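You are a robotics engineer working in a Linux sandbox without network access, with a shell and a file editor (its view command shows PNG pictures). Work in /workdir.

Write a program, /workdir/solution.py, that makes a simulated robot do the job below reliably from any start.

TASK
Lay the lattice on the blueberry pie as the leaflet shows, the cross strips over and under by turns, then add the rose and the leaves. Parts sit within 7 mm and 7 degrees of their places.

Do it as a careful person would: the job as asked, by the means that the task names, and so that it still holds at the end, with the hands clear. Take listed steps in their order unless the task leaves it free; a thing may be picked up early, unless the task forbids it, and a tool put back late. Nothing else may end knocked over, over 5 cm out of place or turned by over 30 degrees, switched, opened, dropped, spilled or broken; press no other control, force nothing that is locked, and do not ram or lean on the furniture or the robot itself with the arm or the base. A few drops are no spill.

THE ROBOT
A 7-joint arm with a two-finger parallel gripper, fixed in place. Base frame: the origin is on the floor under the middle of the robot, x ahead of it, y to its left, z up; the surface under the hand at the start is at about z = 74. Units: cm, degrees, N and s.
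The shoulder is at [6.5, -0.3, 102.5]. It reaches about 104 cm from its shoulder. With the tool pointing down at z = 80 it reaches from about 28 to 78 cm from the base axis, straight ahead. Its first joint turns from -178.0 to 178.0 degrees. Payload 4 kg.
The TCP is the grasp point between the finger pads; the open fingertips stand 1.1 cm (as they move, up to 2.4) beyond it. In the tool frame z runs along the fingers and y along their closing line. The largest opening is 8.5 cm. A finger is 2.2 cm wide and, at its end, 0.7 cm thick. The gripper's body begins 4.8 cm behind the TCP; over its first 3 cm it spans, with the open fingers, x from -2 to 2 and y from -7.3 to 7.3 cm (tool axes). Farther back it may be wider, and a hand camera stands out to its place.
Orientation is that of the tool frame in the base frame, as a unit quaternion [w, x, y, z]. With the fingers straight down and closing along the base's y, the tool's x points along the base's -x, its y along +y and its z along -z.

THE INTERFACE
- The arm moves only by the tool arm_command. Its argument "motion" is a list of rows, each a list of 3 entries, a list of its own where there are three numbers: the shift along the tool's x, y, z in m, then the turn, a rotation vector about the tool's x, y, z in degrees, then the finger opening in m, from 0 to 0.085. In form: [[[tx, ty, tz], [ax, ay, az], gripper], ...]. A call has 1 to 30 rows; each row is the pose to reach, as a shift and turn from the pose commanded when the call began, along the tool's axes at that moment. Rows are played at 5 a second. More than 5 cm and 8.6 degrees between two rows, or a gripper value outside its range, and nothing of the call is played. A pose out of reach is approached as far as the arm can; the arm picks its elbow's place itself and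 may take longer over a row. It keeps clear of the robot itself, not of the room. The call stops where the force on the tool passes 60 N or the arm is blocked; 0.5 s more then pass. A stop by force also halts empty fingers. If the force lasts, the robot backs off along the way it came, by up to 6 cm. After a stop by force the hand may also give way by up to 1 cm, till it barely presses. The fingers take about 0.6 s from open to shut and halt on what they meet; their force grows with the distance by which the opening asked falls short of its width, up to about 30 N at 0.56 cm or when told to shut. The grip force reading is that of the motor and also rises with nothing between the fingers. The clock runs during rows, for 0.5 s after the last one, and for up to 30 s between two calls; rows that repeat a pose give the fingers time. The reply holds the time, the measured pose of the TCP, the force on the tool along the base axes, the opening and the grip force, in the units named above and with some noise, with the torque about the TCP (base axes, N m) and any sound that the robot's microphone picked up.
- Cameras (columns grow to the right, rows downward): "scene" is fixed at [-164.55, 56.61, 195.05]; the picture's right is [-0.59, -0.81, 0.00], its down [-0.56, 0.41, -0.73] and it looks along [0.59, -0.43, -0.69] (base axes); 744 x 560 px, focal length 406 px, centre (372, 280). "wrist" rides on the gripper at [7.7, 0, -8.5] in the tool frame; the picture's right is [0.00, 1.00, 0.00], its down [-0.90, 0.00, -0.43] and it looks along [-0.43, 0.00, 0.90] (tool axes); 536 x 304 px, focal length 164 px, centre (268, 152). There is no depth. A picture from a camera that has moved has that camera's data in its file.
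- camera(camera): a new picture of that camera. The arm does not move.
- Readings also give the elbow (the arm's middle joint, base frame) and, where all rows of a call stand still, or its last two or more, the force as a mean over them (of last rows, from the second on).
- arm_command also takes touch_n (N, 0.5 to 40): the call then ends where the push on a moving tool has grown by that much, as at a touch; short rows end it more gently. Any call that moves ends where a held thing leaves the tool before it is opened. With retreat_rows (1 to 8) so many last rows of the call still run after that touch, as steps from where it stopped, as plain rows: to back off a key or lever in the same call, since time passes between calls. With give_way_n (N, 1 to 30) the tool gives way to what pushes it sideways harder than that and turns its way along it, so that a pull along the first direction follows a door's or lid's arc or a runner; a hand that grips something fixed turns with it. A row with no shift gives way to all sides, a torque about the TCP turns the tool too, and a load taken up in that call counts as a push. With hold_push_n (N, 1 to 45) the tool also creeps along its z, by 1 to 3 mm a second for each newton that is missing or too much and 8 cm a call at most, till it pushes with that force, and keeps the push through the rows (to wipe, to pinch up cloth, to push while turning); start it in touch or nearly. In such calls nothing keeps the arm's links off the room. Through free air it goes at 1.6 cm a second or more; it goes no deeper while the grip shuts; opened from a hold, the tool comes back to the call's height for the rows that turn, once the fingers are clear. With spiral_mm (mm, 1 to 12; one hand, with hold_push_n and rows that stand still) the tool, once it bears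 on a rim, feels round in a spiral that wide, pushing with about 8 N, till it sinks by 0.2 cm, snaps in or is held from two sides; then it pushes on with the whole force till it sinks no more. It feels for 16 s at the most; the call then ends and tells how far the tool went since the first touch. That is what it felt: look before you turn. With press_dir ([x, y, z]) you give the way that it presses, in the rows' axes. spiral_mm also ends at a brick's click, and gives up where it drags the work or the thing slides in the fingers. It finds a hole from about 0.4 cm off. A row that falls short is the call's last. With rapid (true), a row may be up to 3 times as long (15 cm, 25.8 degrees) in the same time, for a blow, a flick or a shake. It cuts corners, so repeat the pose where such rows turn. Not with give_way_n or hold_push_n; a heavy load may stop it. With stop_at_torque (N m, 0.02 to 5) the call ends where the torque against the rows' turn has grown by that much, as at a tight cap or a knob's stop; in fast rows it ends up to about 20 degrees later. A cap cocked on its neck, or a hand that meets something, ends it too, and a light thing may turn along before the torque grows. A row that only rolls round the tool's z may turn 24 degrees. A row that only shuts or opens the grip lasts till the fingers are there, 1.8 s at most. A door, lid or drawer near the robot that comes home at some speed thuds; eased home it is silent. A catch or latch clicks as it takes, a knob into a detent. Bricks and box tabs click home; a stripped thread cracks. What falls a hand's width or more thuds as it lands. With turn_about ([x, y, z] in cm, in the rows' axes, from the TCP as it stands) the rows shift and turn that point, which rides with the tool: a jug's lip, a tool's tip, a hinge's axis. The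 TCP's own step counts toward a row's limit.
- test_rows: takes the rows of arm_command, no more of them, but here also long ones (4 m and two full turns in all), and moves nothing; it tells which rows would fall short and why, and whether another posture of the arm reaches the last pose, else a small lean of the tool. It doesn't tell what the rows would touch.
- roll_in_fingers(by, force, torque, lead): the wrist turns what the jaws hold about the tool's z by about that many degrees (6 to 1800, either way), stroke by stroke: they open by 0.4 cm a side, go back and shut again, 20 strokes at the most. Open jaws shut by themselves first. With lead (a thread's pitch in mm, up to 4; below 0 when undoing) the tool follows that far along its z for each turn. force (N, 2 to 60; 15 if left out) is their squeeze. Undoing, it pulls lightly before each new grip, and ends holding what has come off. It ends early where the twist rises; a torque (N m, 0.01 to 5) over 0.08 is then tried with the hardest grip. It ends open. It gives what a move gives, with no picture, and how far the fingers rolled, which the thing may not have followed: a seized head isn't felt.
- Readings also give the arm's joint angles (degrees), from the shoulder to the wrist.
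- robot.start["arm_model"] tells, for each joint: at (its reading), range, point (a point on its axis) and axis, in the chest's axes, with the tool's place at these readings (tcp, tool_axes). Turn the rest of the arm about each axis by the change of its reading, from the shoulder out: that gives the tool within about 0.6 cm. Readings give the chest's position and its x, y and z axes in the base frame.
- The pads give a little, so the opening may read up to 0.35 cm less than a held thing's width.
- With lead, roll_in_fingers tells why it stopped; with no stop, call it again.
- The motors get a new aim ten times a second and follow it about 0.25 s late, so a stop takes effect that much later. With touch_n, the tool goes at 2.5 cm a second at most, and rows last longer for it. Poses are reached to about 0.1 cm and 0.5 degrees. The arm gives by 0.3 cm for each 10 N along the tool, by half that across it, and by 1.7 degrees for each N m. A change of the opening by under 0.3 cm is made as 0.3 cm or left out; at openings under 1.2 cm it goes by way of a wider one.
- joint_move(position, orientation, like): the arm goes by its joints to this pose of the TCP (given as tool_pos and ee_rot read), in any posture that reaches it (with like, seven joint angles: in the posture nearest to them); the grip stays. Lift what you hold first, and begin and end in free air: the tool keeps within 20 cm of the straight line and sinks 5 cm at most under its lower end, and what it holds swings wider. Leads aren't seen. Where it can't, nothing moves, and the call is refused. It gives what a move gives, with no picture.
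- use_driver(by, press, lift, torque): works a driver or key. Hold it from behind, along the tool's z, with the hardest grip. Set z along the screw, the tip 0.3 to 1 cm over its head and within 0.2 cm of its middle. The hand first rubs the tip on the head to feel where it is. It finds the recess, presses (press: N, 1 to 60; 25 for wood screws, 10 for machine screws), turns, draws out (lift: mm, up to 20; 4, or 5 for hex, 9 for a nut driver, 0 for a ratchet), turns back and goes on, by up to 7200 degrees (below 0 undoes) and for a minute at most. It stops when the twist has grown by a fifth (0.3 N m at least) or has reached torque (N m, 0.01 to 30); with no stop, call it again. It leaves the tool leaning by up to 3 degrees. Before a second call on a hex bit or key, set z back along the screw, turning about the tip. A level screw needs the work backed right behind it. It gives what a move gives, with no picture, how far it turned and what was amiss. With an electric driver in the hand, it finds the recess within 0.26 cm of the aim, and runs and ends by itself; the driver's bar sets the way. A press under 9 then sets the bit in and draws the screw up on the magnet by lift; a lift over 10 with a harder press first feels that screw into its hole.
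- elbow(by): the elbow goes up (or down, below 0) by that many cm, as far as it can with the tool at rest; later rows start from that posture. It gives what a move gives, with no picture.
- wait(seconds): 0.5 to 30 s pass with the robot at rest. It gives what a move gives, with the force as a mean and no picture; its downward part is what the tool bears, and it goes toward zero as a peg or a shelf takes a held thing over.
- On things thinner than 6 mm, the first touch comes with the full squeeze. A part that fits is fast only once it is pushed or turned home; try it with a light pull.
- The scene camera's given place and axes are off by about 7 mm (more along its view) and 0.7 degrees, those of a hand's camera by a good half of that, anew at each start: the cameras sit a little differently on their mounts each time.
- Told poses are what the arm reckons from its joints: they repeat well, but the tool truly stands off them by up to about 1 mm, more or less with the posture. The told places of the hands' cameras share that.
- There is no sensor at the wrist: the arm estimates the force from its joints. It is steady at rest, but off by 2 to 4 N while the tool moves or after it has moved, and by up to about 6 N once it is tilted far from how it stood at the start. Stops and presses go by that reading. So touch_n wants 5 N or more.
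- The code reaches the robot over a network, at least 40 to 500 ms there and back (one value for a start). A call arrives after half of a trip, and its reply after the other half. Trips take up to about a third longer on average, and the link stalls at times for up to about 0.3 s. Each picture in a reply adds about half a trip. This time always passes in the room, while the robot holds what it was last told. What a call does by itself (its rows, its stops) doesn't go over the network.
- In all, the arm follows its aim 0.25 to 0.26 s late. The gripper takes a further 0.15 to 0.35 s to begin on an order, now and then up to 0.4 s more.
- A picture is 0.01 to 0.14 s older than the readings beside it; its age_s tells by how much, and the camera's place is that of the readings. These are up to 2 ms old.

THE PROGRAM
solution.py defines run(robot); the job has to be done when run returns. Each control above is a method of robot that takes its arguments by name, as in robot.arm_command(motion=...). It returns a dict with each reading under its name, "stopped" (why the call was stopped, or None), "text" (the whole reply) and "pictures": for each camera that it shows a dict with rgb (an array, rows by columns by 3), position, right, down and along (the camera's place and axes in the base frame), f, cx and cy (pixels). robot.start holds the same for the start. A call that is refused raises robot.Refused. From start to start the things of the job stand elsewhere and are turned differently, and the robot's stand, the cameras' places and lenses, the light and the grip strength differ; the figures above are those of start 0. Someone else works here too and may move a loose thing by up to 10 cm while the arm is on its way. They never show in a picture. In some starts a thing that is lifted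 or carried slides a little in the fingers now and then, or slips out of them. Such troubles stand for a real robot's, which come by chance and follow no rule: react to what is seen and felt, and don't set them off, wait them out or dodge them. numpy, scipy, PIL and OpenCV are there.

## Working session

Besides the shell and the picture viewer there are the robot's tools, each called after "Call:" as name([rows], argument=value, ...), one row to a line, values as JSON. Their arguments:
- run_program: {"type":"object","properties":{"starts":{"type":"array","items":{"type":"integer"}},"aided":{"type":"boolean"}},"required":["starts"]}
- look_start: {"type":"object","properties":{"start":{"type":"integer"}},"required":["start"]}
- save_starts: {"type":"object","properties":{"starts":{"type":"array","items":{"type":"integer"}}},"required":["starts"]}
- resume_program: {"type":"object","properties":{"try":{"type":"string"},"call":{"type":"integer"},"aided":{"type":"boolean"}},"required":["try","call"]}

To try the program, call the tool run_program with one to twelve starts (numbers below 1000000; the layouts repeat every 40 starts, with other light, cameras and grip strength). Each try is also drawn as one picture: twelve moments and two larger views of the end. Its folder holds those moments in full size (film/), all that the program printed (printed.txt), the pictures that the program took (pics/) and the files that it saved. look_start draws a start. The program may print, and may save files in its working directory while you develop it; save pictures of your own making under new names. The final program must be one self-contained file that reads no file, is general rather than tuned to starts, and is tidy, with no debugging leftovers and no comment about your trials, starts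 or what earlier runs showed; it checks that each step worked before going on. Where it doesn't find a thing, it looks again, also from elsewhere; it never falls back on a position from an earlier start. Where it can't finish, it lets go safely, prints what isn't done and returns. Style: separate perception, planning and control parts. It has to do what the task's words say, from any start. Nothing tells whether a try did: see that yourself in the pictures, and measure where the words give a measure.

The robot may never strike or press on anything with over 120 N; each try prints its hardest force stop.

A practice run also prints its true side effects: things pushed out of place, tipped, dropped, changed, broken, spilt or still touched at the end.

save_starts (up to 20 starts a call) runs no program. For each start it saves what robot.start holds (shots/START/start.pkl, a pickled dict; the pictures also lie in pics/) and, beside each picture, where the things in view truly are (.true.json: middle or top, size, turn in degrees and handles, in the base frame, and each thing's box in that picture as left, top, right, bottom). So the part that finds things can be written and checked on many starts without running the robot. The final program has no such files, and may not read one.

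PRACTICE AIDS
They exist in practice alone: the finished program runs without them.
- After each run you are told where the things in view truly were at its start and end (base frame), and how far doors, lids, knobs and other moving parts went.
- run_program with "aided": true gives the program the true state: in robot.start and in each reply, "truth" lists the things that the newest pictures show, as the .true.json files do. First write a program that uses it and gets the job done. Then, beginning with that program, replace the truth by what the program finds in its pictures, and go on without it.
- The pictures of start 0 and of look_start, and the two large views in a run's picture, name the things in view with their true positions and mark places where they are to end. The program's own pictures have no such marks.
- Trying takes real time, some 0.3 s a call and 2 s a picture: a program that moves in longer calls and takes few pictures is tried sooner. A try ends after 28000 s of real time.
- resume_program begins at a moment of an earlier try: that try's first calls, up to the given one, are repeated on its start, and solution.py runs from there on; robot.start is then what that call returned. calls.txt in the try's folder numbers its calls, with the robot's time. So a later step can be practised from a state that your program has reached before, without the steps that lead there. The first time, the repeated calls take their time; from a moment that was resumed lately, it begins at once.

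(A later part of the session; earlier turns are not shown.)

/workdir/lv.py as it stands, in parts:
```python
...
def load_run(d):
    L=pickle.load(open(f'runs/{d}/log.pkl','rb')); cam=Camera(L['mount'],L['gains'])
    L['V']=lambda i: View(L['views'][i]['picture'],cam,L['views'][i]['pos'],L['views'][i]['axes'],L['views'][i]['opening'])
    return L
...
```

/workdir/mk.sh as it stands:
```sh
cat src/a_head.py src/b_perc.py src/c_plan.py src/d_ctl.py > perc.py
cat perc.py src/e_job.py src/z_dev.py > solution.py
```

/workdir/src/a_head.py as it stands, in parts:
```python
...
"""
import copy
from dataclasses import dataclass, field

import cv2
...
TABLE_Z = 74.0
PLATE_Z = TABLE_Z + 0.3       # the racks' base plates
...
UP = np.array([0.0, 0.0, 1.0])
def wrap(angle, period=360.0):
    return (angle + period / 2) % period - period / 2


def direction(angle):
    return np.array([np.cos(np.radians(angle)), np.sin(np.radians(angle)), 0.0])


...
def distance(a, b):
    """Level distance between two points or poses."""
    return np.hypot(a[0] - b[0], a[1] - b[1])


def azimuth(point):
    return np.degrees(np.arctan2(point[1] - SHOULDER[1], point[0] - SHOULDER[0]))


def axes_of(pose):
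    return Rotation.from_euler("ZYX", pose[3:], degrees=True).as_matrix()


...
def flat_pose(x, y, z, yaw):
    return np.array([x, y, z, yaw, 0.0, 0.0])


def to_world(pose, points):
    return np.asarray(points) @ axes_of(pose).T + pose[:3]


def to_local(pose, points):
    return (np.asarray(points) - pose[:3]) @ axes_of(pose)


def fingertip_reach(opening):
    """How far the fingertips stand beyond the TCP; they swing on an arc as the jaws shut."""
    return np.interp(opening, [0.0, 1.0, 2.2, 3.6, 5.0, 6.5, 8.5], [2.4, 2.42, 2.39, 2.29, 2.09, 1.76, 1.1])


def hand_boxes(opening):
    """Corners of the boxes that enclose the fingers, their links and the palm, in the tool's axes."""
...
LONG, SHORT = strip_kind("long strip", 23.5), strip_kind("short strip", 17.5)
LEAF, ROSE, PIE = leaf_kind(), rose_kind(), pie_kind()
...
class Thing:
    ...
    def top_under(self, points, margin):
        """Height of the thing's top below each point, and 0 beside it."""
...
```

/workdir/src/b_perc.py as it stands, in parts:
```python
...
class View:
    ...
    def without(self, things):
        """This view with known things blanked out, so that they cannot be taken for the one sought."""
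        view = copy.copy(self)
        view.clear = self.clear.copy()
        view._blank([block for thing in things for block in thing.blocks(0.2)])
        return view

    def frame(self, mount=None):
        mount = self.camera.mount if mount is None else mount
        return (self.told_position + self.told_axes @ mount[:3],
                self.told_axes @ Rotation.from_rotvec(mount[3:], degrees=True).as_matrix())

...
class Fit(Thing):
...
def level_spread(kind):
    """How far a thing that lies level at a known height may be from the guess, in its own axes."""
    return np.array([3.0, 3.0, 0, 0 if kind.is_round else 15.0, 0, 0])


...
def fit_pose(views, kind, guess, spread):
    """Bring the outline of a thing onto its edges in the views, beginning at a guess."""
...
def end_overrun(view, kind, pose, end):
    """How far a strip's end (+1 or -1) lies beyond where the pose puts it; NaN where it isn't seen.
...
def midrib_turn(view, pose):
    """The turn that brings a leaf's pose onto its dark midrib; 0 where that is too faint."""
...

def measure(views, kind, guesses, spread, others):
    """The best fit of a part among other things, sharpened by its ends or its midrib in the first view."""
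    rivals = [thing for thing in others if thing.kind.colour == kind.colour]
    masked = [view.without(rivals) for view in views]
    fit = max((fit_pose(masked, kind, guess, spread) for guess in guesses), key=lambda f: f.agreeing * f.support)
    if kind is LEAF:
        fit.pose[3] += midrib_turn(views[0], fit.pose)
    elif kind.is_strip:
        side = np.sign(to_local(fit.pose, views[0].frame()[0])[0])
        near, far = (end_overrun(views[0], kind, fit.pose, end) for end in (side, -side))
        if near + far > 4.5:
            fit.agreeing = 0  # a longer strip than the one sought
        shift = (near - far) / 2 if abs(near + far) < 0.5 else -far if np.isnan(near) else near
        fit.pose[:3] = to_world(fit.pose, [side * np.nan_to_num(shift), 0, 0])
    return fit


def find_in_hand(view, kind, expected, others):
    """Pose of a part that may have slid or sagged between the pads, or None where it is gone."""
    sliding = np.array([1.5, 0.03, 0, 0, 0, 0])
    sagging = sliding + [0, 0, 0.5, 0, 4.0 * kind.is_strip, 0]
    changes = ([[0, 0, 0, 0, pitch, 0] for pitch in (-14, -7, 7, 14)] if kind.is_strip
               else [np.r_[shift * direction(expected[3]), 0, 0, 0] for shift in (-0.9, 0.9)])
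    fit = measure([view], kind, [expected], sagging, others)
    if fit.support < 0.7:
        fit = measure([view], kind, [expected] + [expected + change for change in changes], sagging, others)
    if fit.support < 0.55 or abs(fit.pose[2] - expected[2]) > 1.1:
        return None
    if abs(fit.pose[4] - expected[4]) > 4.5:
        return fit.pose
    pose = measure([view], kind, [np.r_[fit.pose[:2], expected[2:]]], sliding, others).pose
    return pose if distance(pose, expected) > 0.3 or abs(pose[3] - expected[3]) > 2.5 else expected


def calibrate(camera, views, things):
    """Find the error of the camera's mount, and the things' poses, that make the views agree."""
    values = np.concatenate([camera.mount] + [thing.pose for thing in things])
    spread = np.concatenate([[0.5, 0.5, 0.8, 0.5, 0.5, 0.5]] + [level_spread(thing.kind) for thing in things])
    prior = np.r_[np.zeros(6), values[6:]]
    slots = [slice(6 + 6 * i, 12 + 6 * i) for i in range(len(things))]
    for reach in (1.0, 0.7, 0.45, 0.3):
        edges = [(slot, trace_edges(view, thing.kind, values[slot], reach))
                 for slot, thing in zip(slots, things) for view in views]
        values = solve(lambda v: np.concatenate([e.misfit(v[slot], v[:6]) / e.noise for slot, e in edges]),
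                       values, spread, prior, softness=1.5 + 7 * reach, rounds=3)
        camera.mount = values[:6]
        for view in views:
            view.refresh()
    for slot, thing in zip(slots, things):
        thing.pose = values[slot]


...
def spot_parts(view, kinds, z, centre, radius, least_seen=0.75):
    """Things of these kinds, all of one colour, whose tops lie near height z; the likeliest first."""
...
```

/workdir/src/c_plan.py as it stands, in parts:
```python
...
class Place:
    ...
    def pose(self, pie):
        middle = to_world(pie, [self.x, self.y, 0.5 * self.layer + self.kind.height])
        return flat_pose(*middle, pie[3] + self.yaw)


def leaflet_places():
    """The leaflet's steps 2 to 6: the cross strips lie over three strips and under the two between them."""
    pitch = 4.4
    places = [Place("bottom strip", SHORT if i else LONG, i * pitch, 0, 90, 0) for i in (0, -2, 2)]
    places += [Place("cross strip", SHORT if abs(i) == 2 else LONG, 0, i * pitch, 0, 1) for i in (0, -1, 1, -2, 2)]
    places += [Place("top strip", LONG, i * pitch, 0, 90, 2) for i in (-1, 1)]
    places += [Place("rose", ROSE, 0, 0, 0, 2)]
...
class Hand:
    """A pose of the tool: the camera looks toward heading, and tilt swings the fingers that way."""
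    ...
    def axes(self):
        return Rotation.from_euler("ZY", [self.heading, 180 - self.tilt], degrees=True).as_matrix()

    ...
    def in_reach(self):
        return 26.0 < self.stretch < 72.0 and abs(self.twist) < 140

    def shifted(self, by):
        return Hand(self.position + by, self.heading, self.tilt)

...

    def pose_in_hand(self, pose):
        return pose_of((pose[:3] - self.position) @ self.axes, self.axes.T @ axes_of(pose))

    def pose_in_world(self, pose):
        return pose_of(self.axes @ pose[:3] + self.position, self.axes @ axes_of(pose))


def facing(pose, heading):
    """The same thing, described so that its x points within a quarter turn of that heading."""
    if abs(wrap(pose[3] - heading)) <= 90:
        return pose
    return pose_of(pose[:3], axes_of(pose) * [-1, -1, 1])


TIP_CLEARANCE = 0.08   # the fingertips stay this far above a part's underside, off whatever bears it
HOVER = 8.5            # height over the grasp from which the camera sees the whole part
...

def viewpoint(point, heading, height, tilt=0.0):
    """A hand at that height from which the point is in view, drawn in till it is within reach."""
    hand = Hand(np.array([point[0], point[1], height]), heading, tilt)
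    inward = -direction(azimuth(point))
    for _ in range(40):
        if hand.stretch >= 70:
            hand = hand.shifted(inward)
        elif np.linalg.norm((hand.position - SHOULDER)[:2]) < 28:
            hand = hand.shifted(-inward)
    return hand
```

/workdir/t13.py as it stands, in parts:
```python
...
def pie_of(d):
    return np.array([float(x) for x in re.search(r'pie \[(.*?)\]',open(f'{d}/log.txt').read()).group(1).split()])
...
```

```bash
cd /workdir && python3 - <<'E'
b=open('src/b_perc.py').read()
b=b.replace('''        if near + far > 4.5:
            fit.agreeing = 0  # a longer strip than the one sought''','''        if abs(near + far) > 4.5:
            fit.agreeing = 0  # a strip of the other length''')
i,j=b.index('def find_in_hand'),b.index('def calibrate')
b=b[:i]+'''def find_in_hand(view, kind, expected, others):
    """Pose of a part that may have slid or sagged between the pads, or None where it is gone."""
    sliding = np.array([1.5, 0.03, 0, 0, 0, 0])
    sagging = sliding + [0, 0, 0.5, 0, 4.0 * kind.is_strip, 0]
    guesses = [expected]
    fit = measure([view], kind, guesses, sliding, others)
    if fit.support < 0.75:
        guesses += ([expected + [0, 0, 0, 0, pitch, 0] for pitch in (-16, -8, 8, 16)] if kind.is_strip else
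                    [expected + np.r_[shift * direction(expected[3]), 0, 0, 0] for shift in (-1.4, -0.7, 0.7, 1.4)])
        fit = measure([view], kind, guesses, sliding, others)
    sagged = measure([view], kind, [fit.pose] + guesses, sagging, others)
    if sagged.support < 0.55 or abs(sagged.pose[2] - expected[2]) > 1.2:
        return None
    if fit.support < 0.6:
        return sagged.pose
    return fit.pose if distance(fit.pose, expected) > 0.3 or abs(fit.pose[3] - expected[3]) > 2.5 else expected


'''+b[j:]
open('src/b_perc.py','w').write(b)

c=open('src/c_plan.py').read()
c=c.replace('''        return flat_pose(*middle, pie[3] + self.yaw)
''','''        return flat_pose(*middle, pie[3] + self.yaw)

    def is_met(self, pose, pie, slack=1.0):
        """Whether a part at that pose sits well within the 7 mm and 7 degrees that are allowed."""
        target = self.pose(pie)
        turn = 0 if self.kind.is_round else abs(wrap(pose[3] - target[3], 180))
        return (distance(pose, target) < 0.42 * slack and abs(pose[2] - target[2]) < 0.5 * slack
                and turn < (2.2 if self.kind.is_strip else 4.3) * slack)
''')
c=c.replace('''        return 26.0 < self.stretch < 72.0 and abs(self.twist) < 140
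''','''        return 26.0 < self.stretch < 72.8 and abs(self.twist) < 140
''')
c=c.replace('''    def pose_in_hand(self, pose):''','''    def lack_of_room(self, openings, obstacles, floor):
        """How far the hand has to rise for its fingers to work clear of the obstacles and the floor."""
        points = np.concatenate([hand_boxes(opening) for opening in openings])
        points = np.concatenate([points, (points[:, :4] + points[:, 4:]) / 2], axis=1).reshape(-1, 3)
        points = points @ self.axes.T + self.position
        ground = np.max([thing.top_under(points, 0.2) for thing in obstacles], axis=0)
        return max(0.0, np.max(np.maximum(ground, floor) + TIP_CLEARANCE - points[:, 2]))

    def pose_in_hand(self, pose):''')
i=c.index('TIP_CLEARANCE = 0.08')
c=c[:i]+'''TIP_CLEARANCE = 0.07  # between the fingertips and whatever lies under them
CARRY = 2.5           # height of a carried part over its place
RELEASE = 0.9         # by how much the fingers open beyond a part's width to let it go


def hover(kind, hand):
    """The pose over a grasp from which the camera sees the whole part."""
    return hand.shifted((8.5 if kind.is_strip else 5.5) * UP)


@dataclass(frozen=True, eq=False)
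class Grasp:
    hand: Hand
    opening: float  # on the way down
    pinch: float    # holds the part with about a newton; a narrower one would dent or break it
    depth: float    # of the fingertips under the part's top


def pinching_hand(kind, pose, skew, lean, offset, depth):
    """The hand whose pads meet the part's sides that far from its middle, the fingertips that deep."""
    slant, touch = np.radians(-lean), depth - 0.35 * min(kind.height, depth)
    corner = (min(touch / max(np.tan(slant), 1e-6), 2.2 * np.cos(slant)) - touch * np.tan(slant)) / 2
    hand = Hand(np.zeros(3), pose[3] + skew, lean - pose[4])
    low_corner = to_world(pose, [corner - offset, 0, -depth])
    return hand.shifted(low_corner - hand.axes @ [-1.1, 0, fingertip_reach(kind.width)])


def grasp_options(kind, pose, obstacles, floor):
    """Ways to pinch a part across its width, as (cost, grasp).

    Far parts need a leaning hand. Thin parts hold best with the fingertips past their underside, and a long
    strip is taken a little toward the camera, which then sees its end."""
    depth = max(0.8, kind.height - 0.25)
    yaws = azimuth(pose) + np.arange(0, 360, 15) if kind.is_round else (pose[3], pose[3] + 180)
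    skews = (0, -8, 8, -15, 15) if kind is LEAF else (0,)
    offsets = {LONG: (1.6, 0.0, -1.6), SHORT: (0.0, 1.6, -1.6)}.get(kind, (0.0,))
    for yaw, skew, offset in itertools.product(yaws, skews, offsets):
        part = flat_pose(*pose[:3], yaw) if kind.is_round else facing(pose, yaw)
        hands = (pinching_hand(kind, part, skew, lean, offset, depth) for lean in range(0, -61, -3))
        hand = next((hand for hand in hands if hand.in_reach() and hover(kind, hand).in_reach()), None)
        if hand is None:
            continue
        pinch = kind.width - 0.09 + kind.width * (1 - np.cos(np.radians(skew)))
        for margin in (1.6, 0.8):
            rise = hand.lack_of_room((pinch, kind.width + margin), obstacles, floor)
            if depth - rise > 0.25:
                cost = (abs(hand.tilt) + 2.5 * abs(skew) + 0.05 * abs(hand.twist) + (offset != offsets[0])
                        + (30 + 4 * abs(offset)) * rise - 2 * margin)
                yield cost, Grasp(hand.shifted(rise * UP), kind.width + margin, pinch, depth - rise)


def held_pose(kind, pose, hand):
    """Pose of a part in the tool's axes once that hand has taken it."""
    return hand.pose_in_hand(flat_pose(*pose[:3], hand.heading) if kind.is_round else facing(pose, hand.heading))


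def laying_hand(kind, held, target, obstacles):
    """The hand that sets a part, held at that pose in the tool's axes, over its target; or None."""
    length = axes_of(held)[:, 0]
    tilt = -np.degrees(np.arctan2(-length[2], -length[0]))
    askew = Hand(np.zeros(3), 0, tilt).pose_in_world(held)[3]
    yaws = azimuth(target) + np.arange(0, 360, 15) if kind.is_round else (target[3], target[3] + 180)
    hands = [Hand(np.zeros(3), yaw - askew, tilt) for yaw in yaws]
    hands = [hand.shifted(target[:3] + 0.06 * UP - hand.axes @ held[:3]) for hand in hands]
    hands = [hand for hand in hands if hand.in_reach() and hover(kind, hand).in_reach()]
    if not hands:
        return None
    hand = min(hands, key=lambda hand: abs(hand.twist))
    return hand.shifted(hand.lack_of_room((kind.width, kind.width + RELEASE), obstacles, TABLE_Z) * UP)


def plan_grasp(part, target, obstacles, floor=None):
    """The easiest grasp from which the part can also be laid on its target, or None."""
    if floor is None:
        floor = PLATE_Z if part.pose[2] - part.kind.height > (TABLE_Z + PLATE_Z) / 2 else TABLE_Z
    for _, grasp in sorted(grasp_options(part.kind, part.pose, obstacles, floor), key=lambda option: option[0]):
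        if laying_hand(part.kind, held_pose(part.kind, part.pose, grasp.hand), target, obstacles) is not None:
            return grasp
    return None


'''+c[c.index('def viewpoint'):]
open('src/c_plan.py','w').write(c)
a=open('src/a_head.py').read()
a=a.replace('import copy\n','import copy\nimport itertools\n')
open('src/a_head.py','w').write(a)
E
sh mk.sh; sed -i 's/^        elif p is not None.*/        elif False:/' t15.py; python3 t15.py; cat > t16.py <<'E'
from t13 import *
# survey classification
for d in sorted(glob.glob('runs/01[12]_*')+glob.glob('runs/007*')):
    L=load_run(d[5:]); pie=pie_of(d); v=L['V'](1); out=[]; t0=time.time()
    for T in spot_parts(v,(LEAF,ROSE),75.4,pie,55):
        l=to_local(pie,T.pose[:3])
        fs=[measure([v],k,[flat_pose(*T.pose[:2],z,T.pose[3]+y) for y in ys],level_spread(k),[]) for k,z,ys in((LEAF,75.5,(0,60,120)),(ROSE,75.4,(0,)))]
        out.append('%s(%d,%d %.2f/%.2f)'%(T.kind.name[0],l[0],l[1],fs[0].support,fs[1].support))
    S=spot_parts(v,(LONG,SHORT),75.5,pie,52)
    print(d[5:],' '.join(out),'|',''.join(s.kind.name[0] for s in S),round(time.time()-t0,1))
E
python3 t16.py
```

```text
011_start1 over 11 short strip -1.3 held (array([ 0.04, -0.04, -0.27]), np.float64(-8.1))
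011_start1 over 31 short strip -1.3 held (array([ 0.78, -0.02, -0.21]), np.float64(-15.9))
011_start1 over 35 short strip -1.3 held (array([ 0.  ,  0.04, -0.3 ]), np.float64(-8.3))
011_start2 over 11 short strip -1.3 held (array([ 0.05, -0.  , -0.23]), np.float64(-8.2))
011_start2 over 31 short strip -1.3 held (array([ 0.03,  0.07, -0.26]), np.float64(-7.8))
011_start2 lift 34 short strip -1.3 held (array([ 0.08,  0.  , -0.28]), np.float64(-8.0))
011_start2 over 35 short strip -1.3 held (array([ 0.07,  0.08, -0.27]), np.float64(-8.0))
011_start2 over 43 long strip 0.8 held (array([ 0.21, -0.03, -0.65]), np.float64(-8.0))
011_start4 over 11 short strip -1.3 held (array([ 0.58,  0.03, -0.21]), np.float64(-16.0))
011_start4 over 15 short strip -1.3 held (array([ 0.26,  0.07, -0.12]), np.float64(-8.1))
011_start4 lift 34 short strip -1.3 held (array([ 0.23,  0.02, -0.24]), np.float64(-8.0))
011_start4 over 35 short strip -1.3 held (array([ 0.19,  0.04, -0.26]), np.float64(-8.0))
011_start4 over 43 long strip 0.8 held (array([ 0.3 ,  0.01, -0.63]), np.float64(-8.0))
012_start10 over 11 short strip -1.3 held (array([ 0.39, -0.06, -0.26]), np.float64(-16.1))
012_start10 over 15 short strip -1.3 held (array([ 0.13, -0.08, -0.17]), np.float64(-7.9))
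012_start10 lift 30 short strip -1.3 held (array([ 0.16, -0.09, -0.05]), np.float64(-7.9))
012_start10 lift 34 short strip -1.3 held (array([ 0.09, -0.03, -0.08]), np.float64(-7.9))
012_start10 over 35 short strip -1.3 held (array([ 0.07, -0.08, -0.25]), np.float64(-7.9))
012_start11 over 11 short strip -1.3 held (array([ 0.13, -0.03, -0.02]), np.float64(-8.2))
012_start11 over 15 short strip -1.3 held (array([ 0.14,  0.04, -0.05]), np.float64(-8.0))
012_start11 over 31 short strip -1.3 held (array([ 0.2 , -0.03, -0.11]), np.float64(-8.2))
012_start11 over 35 short strip -1.3 held (array([ 0.55, -0.01, -0.18]), np.float64(-15.9))
012_start12 over 11 short strip -1.3 held (array([ 0.52, -0.01, -0.1 ]), np.float64(-16.0))
012_start12 over 15 short strip -1.3 held (array([ 0.46,  0.07, -0.22]), np.float64(-16.1))
012_start12 over 31 short strip -1.3 held (array([ 0.23, -0.01, -0.03]), np.float64(-8.1))
012_start12 over 35 short strip -1.3 held (array([ 0.56,  0.06, -0.17]), np.float64(-16.4))
012_start13 over 11 short strip -1.3 held (array([ 0.18, -0.03, -0.11]), np.float64(-8.0))
012_start13 lift 14 short strip -1.3 held (array([ 0.21,  0.03, -0.1 ]), np.float64(-8.0))
012_start13 over 15 short strip -1.3 held (array([ 0.12, -0.01, -0.21]), np.float64(-8.0))
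012_start13 over 31 short strip -1.3 held (array([ 0.22, -0.04,  0.06]), np.float64(-8.1))
012_start14 over 11 short strip -1.3 held (array([ 0.12,  0.  , -0.29]), np.float64(-7.8))
012_start14 over 15 short strip -1.3 held (array([ 0.13,  0.02, -0.41]), np.float64(-8.0))
012_start14 over 27 long strip -1.3 held (array([-4.05,  0.08, -0.77]), np.float64(15.7))
012_start14 over 31 short strip -1.3 held (array([ 0.09, -0.  , -0.38]), np.float64(-8.2))
012_start14 lift 34 short strip -1.3 held (array([ 0.07,  0.04, -0.27]), np.float64(-7.9))
012_start14 over 35 short strip -1.3 held (array([ 0.14, -0.03, -0.29]), np.float64(-7.6))
012_start14 over 39 long strip -1.3 held (array([ 0.23,  0.01, -0.56]), np.float64(-8.1))
012_start15 over 15 short strip -1.3 held (array([ 0.11,  0.  , -0.37]), np.float64(-8.2))
012_start15 over 31 short strip -1.3 held (array([ 0.28,  0.  , -0.2 ]), np.float64(-7.9))
012_start15 over 35 short strip -1.3 held (array([ 0.14, -0.08, -0.3 ]), np.float64(-8.0))
012_start17 over 11 short strip -1.3 held (array([0.29, 0.02, 0.06]), np.float64(-8.3))
012_start17 over 31 short strip -1.3 held (array([ 0.52, -0.07, -0.12]), np.float64(-15.9))
012_start9 over 11 short strip -1.3 held (array([ 0.17, -0.01, -0.03]), np.float64(-8.0))
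012_start9 over 31 short strip -1.3 held (array([ 0.05,  0.01, -0.01]), np.float64(-7.8))
012_start9 lift 34 short strip -1.3 held (array([ 0.19, -0.04, -0.03]), np.float64(-7.9))
012_start9 over 35 short strip -1.3 held (array([ 0.09, -0.03, -0.15]), np.float64(-8.2))
012_start9 over 39 long strip -1.3 held (array([ 0.47,  0.04, -0.04]), np.float64(-8.0))
012_start9 over 43 long strip -1.3 held (array([ 0.35, -0.03, -0.12]), np.float64(-8.1))
012_start9 over 47 rose 0 held None
012_start9 over 47 rose 0.8 held None
012_start9 over 47 rose -1.3 held None
007_start0 l(-24,-14 1.00/0.49) l(-39,-13 1.00/0.51) l(-31,-13 1.00/0.58) l(37,-10 1.00/0.60) l(29,-10 1.00/0.62) r(-7,16 0.86/1.00) l(22,-10 1.00/0.64) l(-50,8 0.59/0.58) | sllslllslsssssssss 11.0
007_start2 l(37,-11 1.00/0.53) l(30,-11 1.00/0.44) l(22,-12 1.00/0.44) l(-38,-14 1.00/0.51) l(-23,-13 1.00/0.51) l(-30,-14 1.00/0.49) r(-4,15 0.84/1.00) l(-49,8 0.61/0.67) | lllslsssllssssssss 10.9
007_start3 l(39,-10 1.00/0.58) l(-32,-11 1.00/0.53) l(-39,-11 1.00/0.53) l(31,-10 1.00/0.60) l(24,-10 1.00/0.60) l(-24,-11 1.00/0.58) r(-12,18 0.80/1.00) l(-50,8 0.59/0.67) | ssllssllllssssssss 10.9
007_start4 l(-24,-14 1.00/0.75) l(-32,-14 1.00/0.79) l(-39,-14 1.00/0.88) l(38,-12 1.00/0.53) l(31,-12 1.00/0.49) l(23,-12 1.00/0.49) r(-10,16 0.91/0.93) l(51,-10 0.68/0.52) r(-50,8 0.57/0.58) | lllslslslsssssssss 11.0
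007_start6 l(37,-14 1.00/0.51) l(-38,-10 1.00/0.53) l(23,-14 1.00/0.71) l(-31,-10 1.00/0.49) l(30,-14 1.00/0.49) r(-10,17 0.91/1.00) l(-24,-10 1.00/0.56) | slsllslsllssssssss 10.8
007_start7 l(29,-13 1.00/0.88) l(22,-13 0.98/0.83) l(-23,-12 1.00/0.44) l(-38,-12 1.00/0.53) l(-31,-12 1.00/0.56) l(37,-13 0.97/0.90) r(-10,17 0.89/1.00) | llsslslllsssssssss 10.8
007_start8 l(37,-11 0.98/0.60) l(22,-11 1.00/0.67) l(29,-11 1.00/0.69) l(-25,-13 0.98/0.60) l(-40,-12 0.96/0.53) l(-32,-12 0.95/0.53) r(-4,17 0.88/0.89) | lllssllslssssssssss 10.8
007_start9 l(31,-10 1.00/0.58) l(24,-10 1.00/0.58) l(38,-10 1.00/0.58) l(-38,-9 1.00/0.62) l(-30,-9 1.00/0.62) r(-7,17 0.88/1.00) l(-23,-8 1.00/0.64) l(-50,8 0.55/0.53) | slsllsslllsssssssss 10.9
011_start1 l(31,-11 1.00/0.53) l(38,-11 1.00/0.49) l(23,-11 1.00/0.60) l(-24,-9 1.00/0.56) l(-38,-9 1.00/0.60) l(-31,-9 1.00/0.53) r(7,16 0.86/1.00) | ssllssllllssssssss 11.0
011_start2 l(37,-11 1.00/0.51) l(30,-11 1.00/0.51) l(-38,-14 1.00/0.53) l(22,-12 1.00/0.56) l(-30,-14 1.00/0.51) l(-23,-13 1.00/0.47) r(-4,15 0.82/1.00) l(-50,8 0.55/0.62) | lllsssllslssssssss 11.0
011_start4 l(-24,-14 1.00/0.77) l(-39,-14 0.97/0.88) l(-32,-14 0.97/0.88) l(38,-12 1.00/0.58) l(31,-12 1.00/0.58) l(23,-12 1.00/0.62) r(-10,16 0.95/1.00) l(51,-10 0.66/0.47) | lslllssllssssssssss 11.1
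012_start10 l(21,-12 1.00/0.60) l(28,-13 1.00/0.51) l(36,-13 1.00/0.58) r(-10,18 0.84/1.00) l(-30,-11 1.00/0.51) l(-37,-12 1.00/0.53) l(-22,-11 1.00/0.62) | sllslslllssssssssss 10.8
012_start11 l(31,-14 1.00/0.49) l(38,-14 1.00/0.51) l(-29,-12 1.00/0.51) l(24,-14 1.00/0.49) l(-37,-12 1.00/0.53) l(-22,-12 1.00/0.47) r(-11,16 0.80/1.00) | ssllslllslssssssss 11.0
012_start12 l(31,-12 1.00/0.47) l(38,-12 1.00/0.51) l(-39,-9 1.00/0.60) l(-25,-8 1.00/0.60) l(23,-12 1.00/0.51) l(-32,-9 1.00/0.58) r(-9,17 0.93/1.00) | sslslllsllssssssss 10.9
012_start13 l(-36,-15 0.96/0.74) l(-22,-15 0.98/0.79) l(-29,-15 0.98/0.76) l(37,-10 1.00/0.58) l(22,-10 1.00/0.64) l(29,-10 1.00/0.56) r(4,18 0.88/1.00) | llllslsslssssssssss 11.1
012_start14 l(30,-11 1.00/0.56) l(37,-11 1.00/0.58) l(22,-11 1.00/0.67) l(-36,-13 1.00/0.56) l(-29,-13 1.00/0.53) l(-22,-12 1.00/0.64) r(-13,17 0.91/1.00) | sslslsllllssssssss 11.0
012_start15 l(-33,-14 1.00/0.67) l(-40,-14 0.95/0.49) l(38,-10 1.00/0.51) l(-25,-14 1.00/0.66) l(24,-11 1.00/0.60) l(31,-10 1.00/0.60) r(-7,16 0.86/1.00) r(-49,8 0.62/0.62) | llslslslslssssssss 11.0
012_start17 l(-32,-14 1.00/0.66) l(37,-9 1.00/0.60) l(29,-9 1.00/0.62) l(-39,-14 1.00/0.51) l(-24,-13 1.00/0.53) l(22,-9 1.00/0.62) r(-9,16 0.88/1.00) l(-50,8 0.61/0.53) | lllslsssllssssssss 11.0
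012_start9 l(38,-10 1.00/0.56) l(31,-10 1.00/0.58) l(-38,-9 1.00/0.60) l(24,-10 1.00/0.60) l(-30,-9 1.00/0.60) r(-7,17 0.88/1.00) l(-23,-8 1.00/0.62) | sslsllllslsssssssss 11.3
```

```bash
cd /workdir && python3 - <<'E'
b=open('src/b_perc.py').read()
i,j=b.index('def measure'),b.index('def calibrate')
b=b[:i]+'''def measure(views, kind, guesses, spread, others):
    """The best fit of a part among other things, sharpened by its ends or its midrib in the first view."""
    masked = [view.without([thing for thing in others if thing.kind.colour == kind.colour]) for view in views]
    fit = max((fit_pose(masked, kind, guess, spread) for guess in guesses), key=lambda f: f.agreeing * f.support)
    if kind is LEAF:
        fit.pose[3] += midrib_turn(views[0], fit.pose)
    elif kind.is_strip:
        side = np.sign(to_local(fit.pose, views[0].frame()[0])[0])
        near, far = (end_overrun(views[0], kind, fit.pose, end) for end in (side, -side))
        if abs(near + far) > 4.5:  # a strip of the other length
            return Fit(kind, fit.pose, 0, fit.in_sight)
        shift = (near - far) / 2 if abs(near + far) < 0.5 else -far if np.isnan(near) else near
        fit.pose[:3] = to_world(fit.pose, [side * np.nan_to_num(shift), 0, 0])
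        if abs(shift) > 0.3:
            fit = fit_pose(masked, kind, fit.pose, spread * [0, 1, 1, 1, 1, 1])
    return fit


def find_in_hand(view, kind, expected, others):
    """Pose of a part that may have slid or sagged between the pads, or None where it is gone."""
    sliding = np.array([1.5, 0.03, 0, 0, 0, 0])
    slides = (0,) if kind.is_strip else (0, -0.8, 0.8, -1.5, 1.5)
    slid = measure([view], kind, [expected + np.r_[by * direction(expected[3]), 0, 0, 0] for by in slides],
                   sliding, others)
    pitches = (0, -8, 8, -16, 16) if kind.is_strip and slid.support < 0.6 else (0,)
    start = slid.pose if slid.support > 0.3 else expected
    sagged = measure([view], kind, [start + [0, 0, 0, 0, pitch, 0] for pitch in pitches],
                     sliding + [0, 0, 0.5, 0, 4.0 * kind.is_strip, 0], others)
    if sagged.support < 0.55 or abs(sagged.pose[2] - expected[2]) > 1.2:
        return None
    if slid.support < 0.6:
        return sagged.pose
    return slid.pose if distance(slid.pose, expected) > 0.3 or abs(slid.pose[3] - expected[3]) > 2.5 else expected


'''+b[j:]
open('src/b_perc.py','w').write(b)
E
sh mk.sh; python3 t15.py
```

```text
012_start9 over 47 rose 0 held None
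012_start9 over 47 rose 0.8 held None
012_start9 over 47 rose -1.3 held None
```

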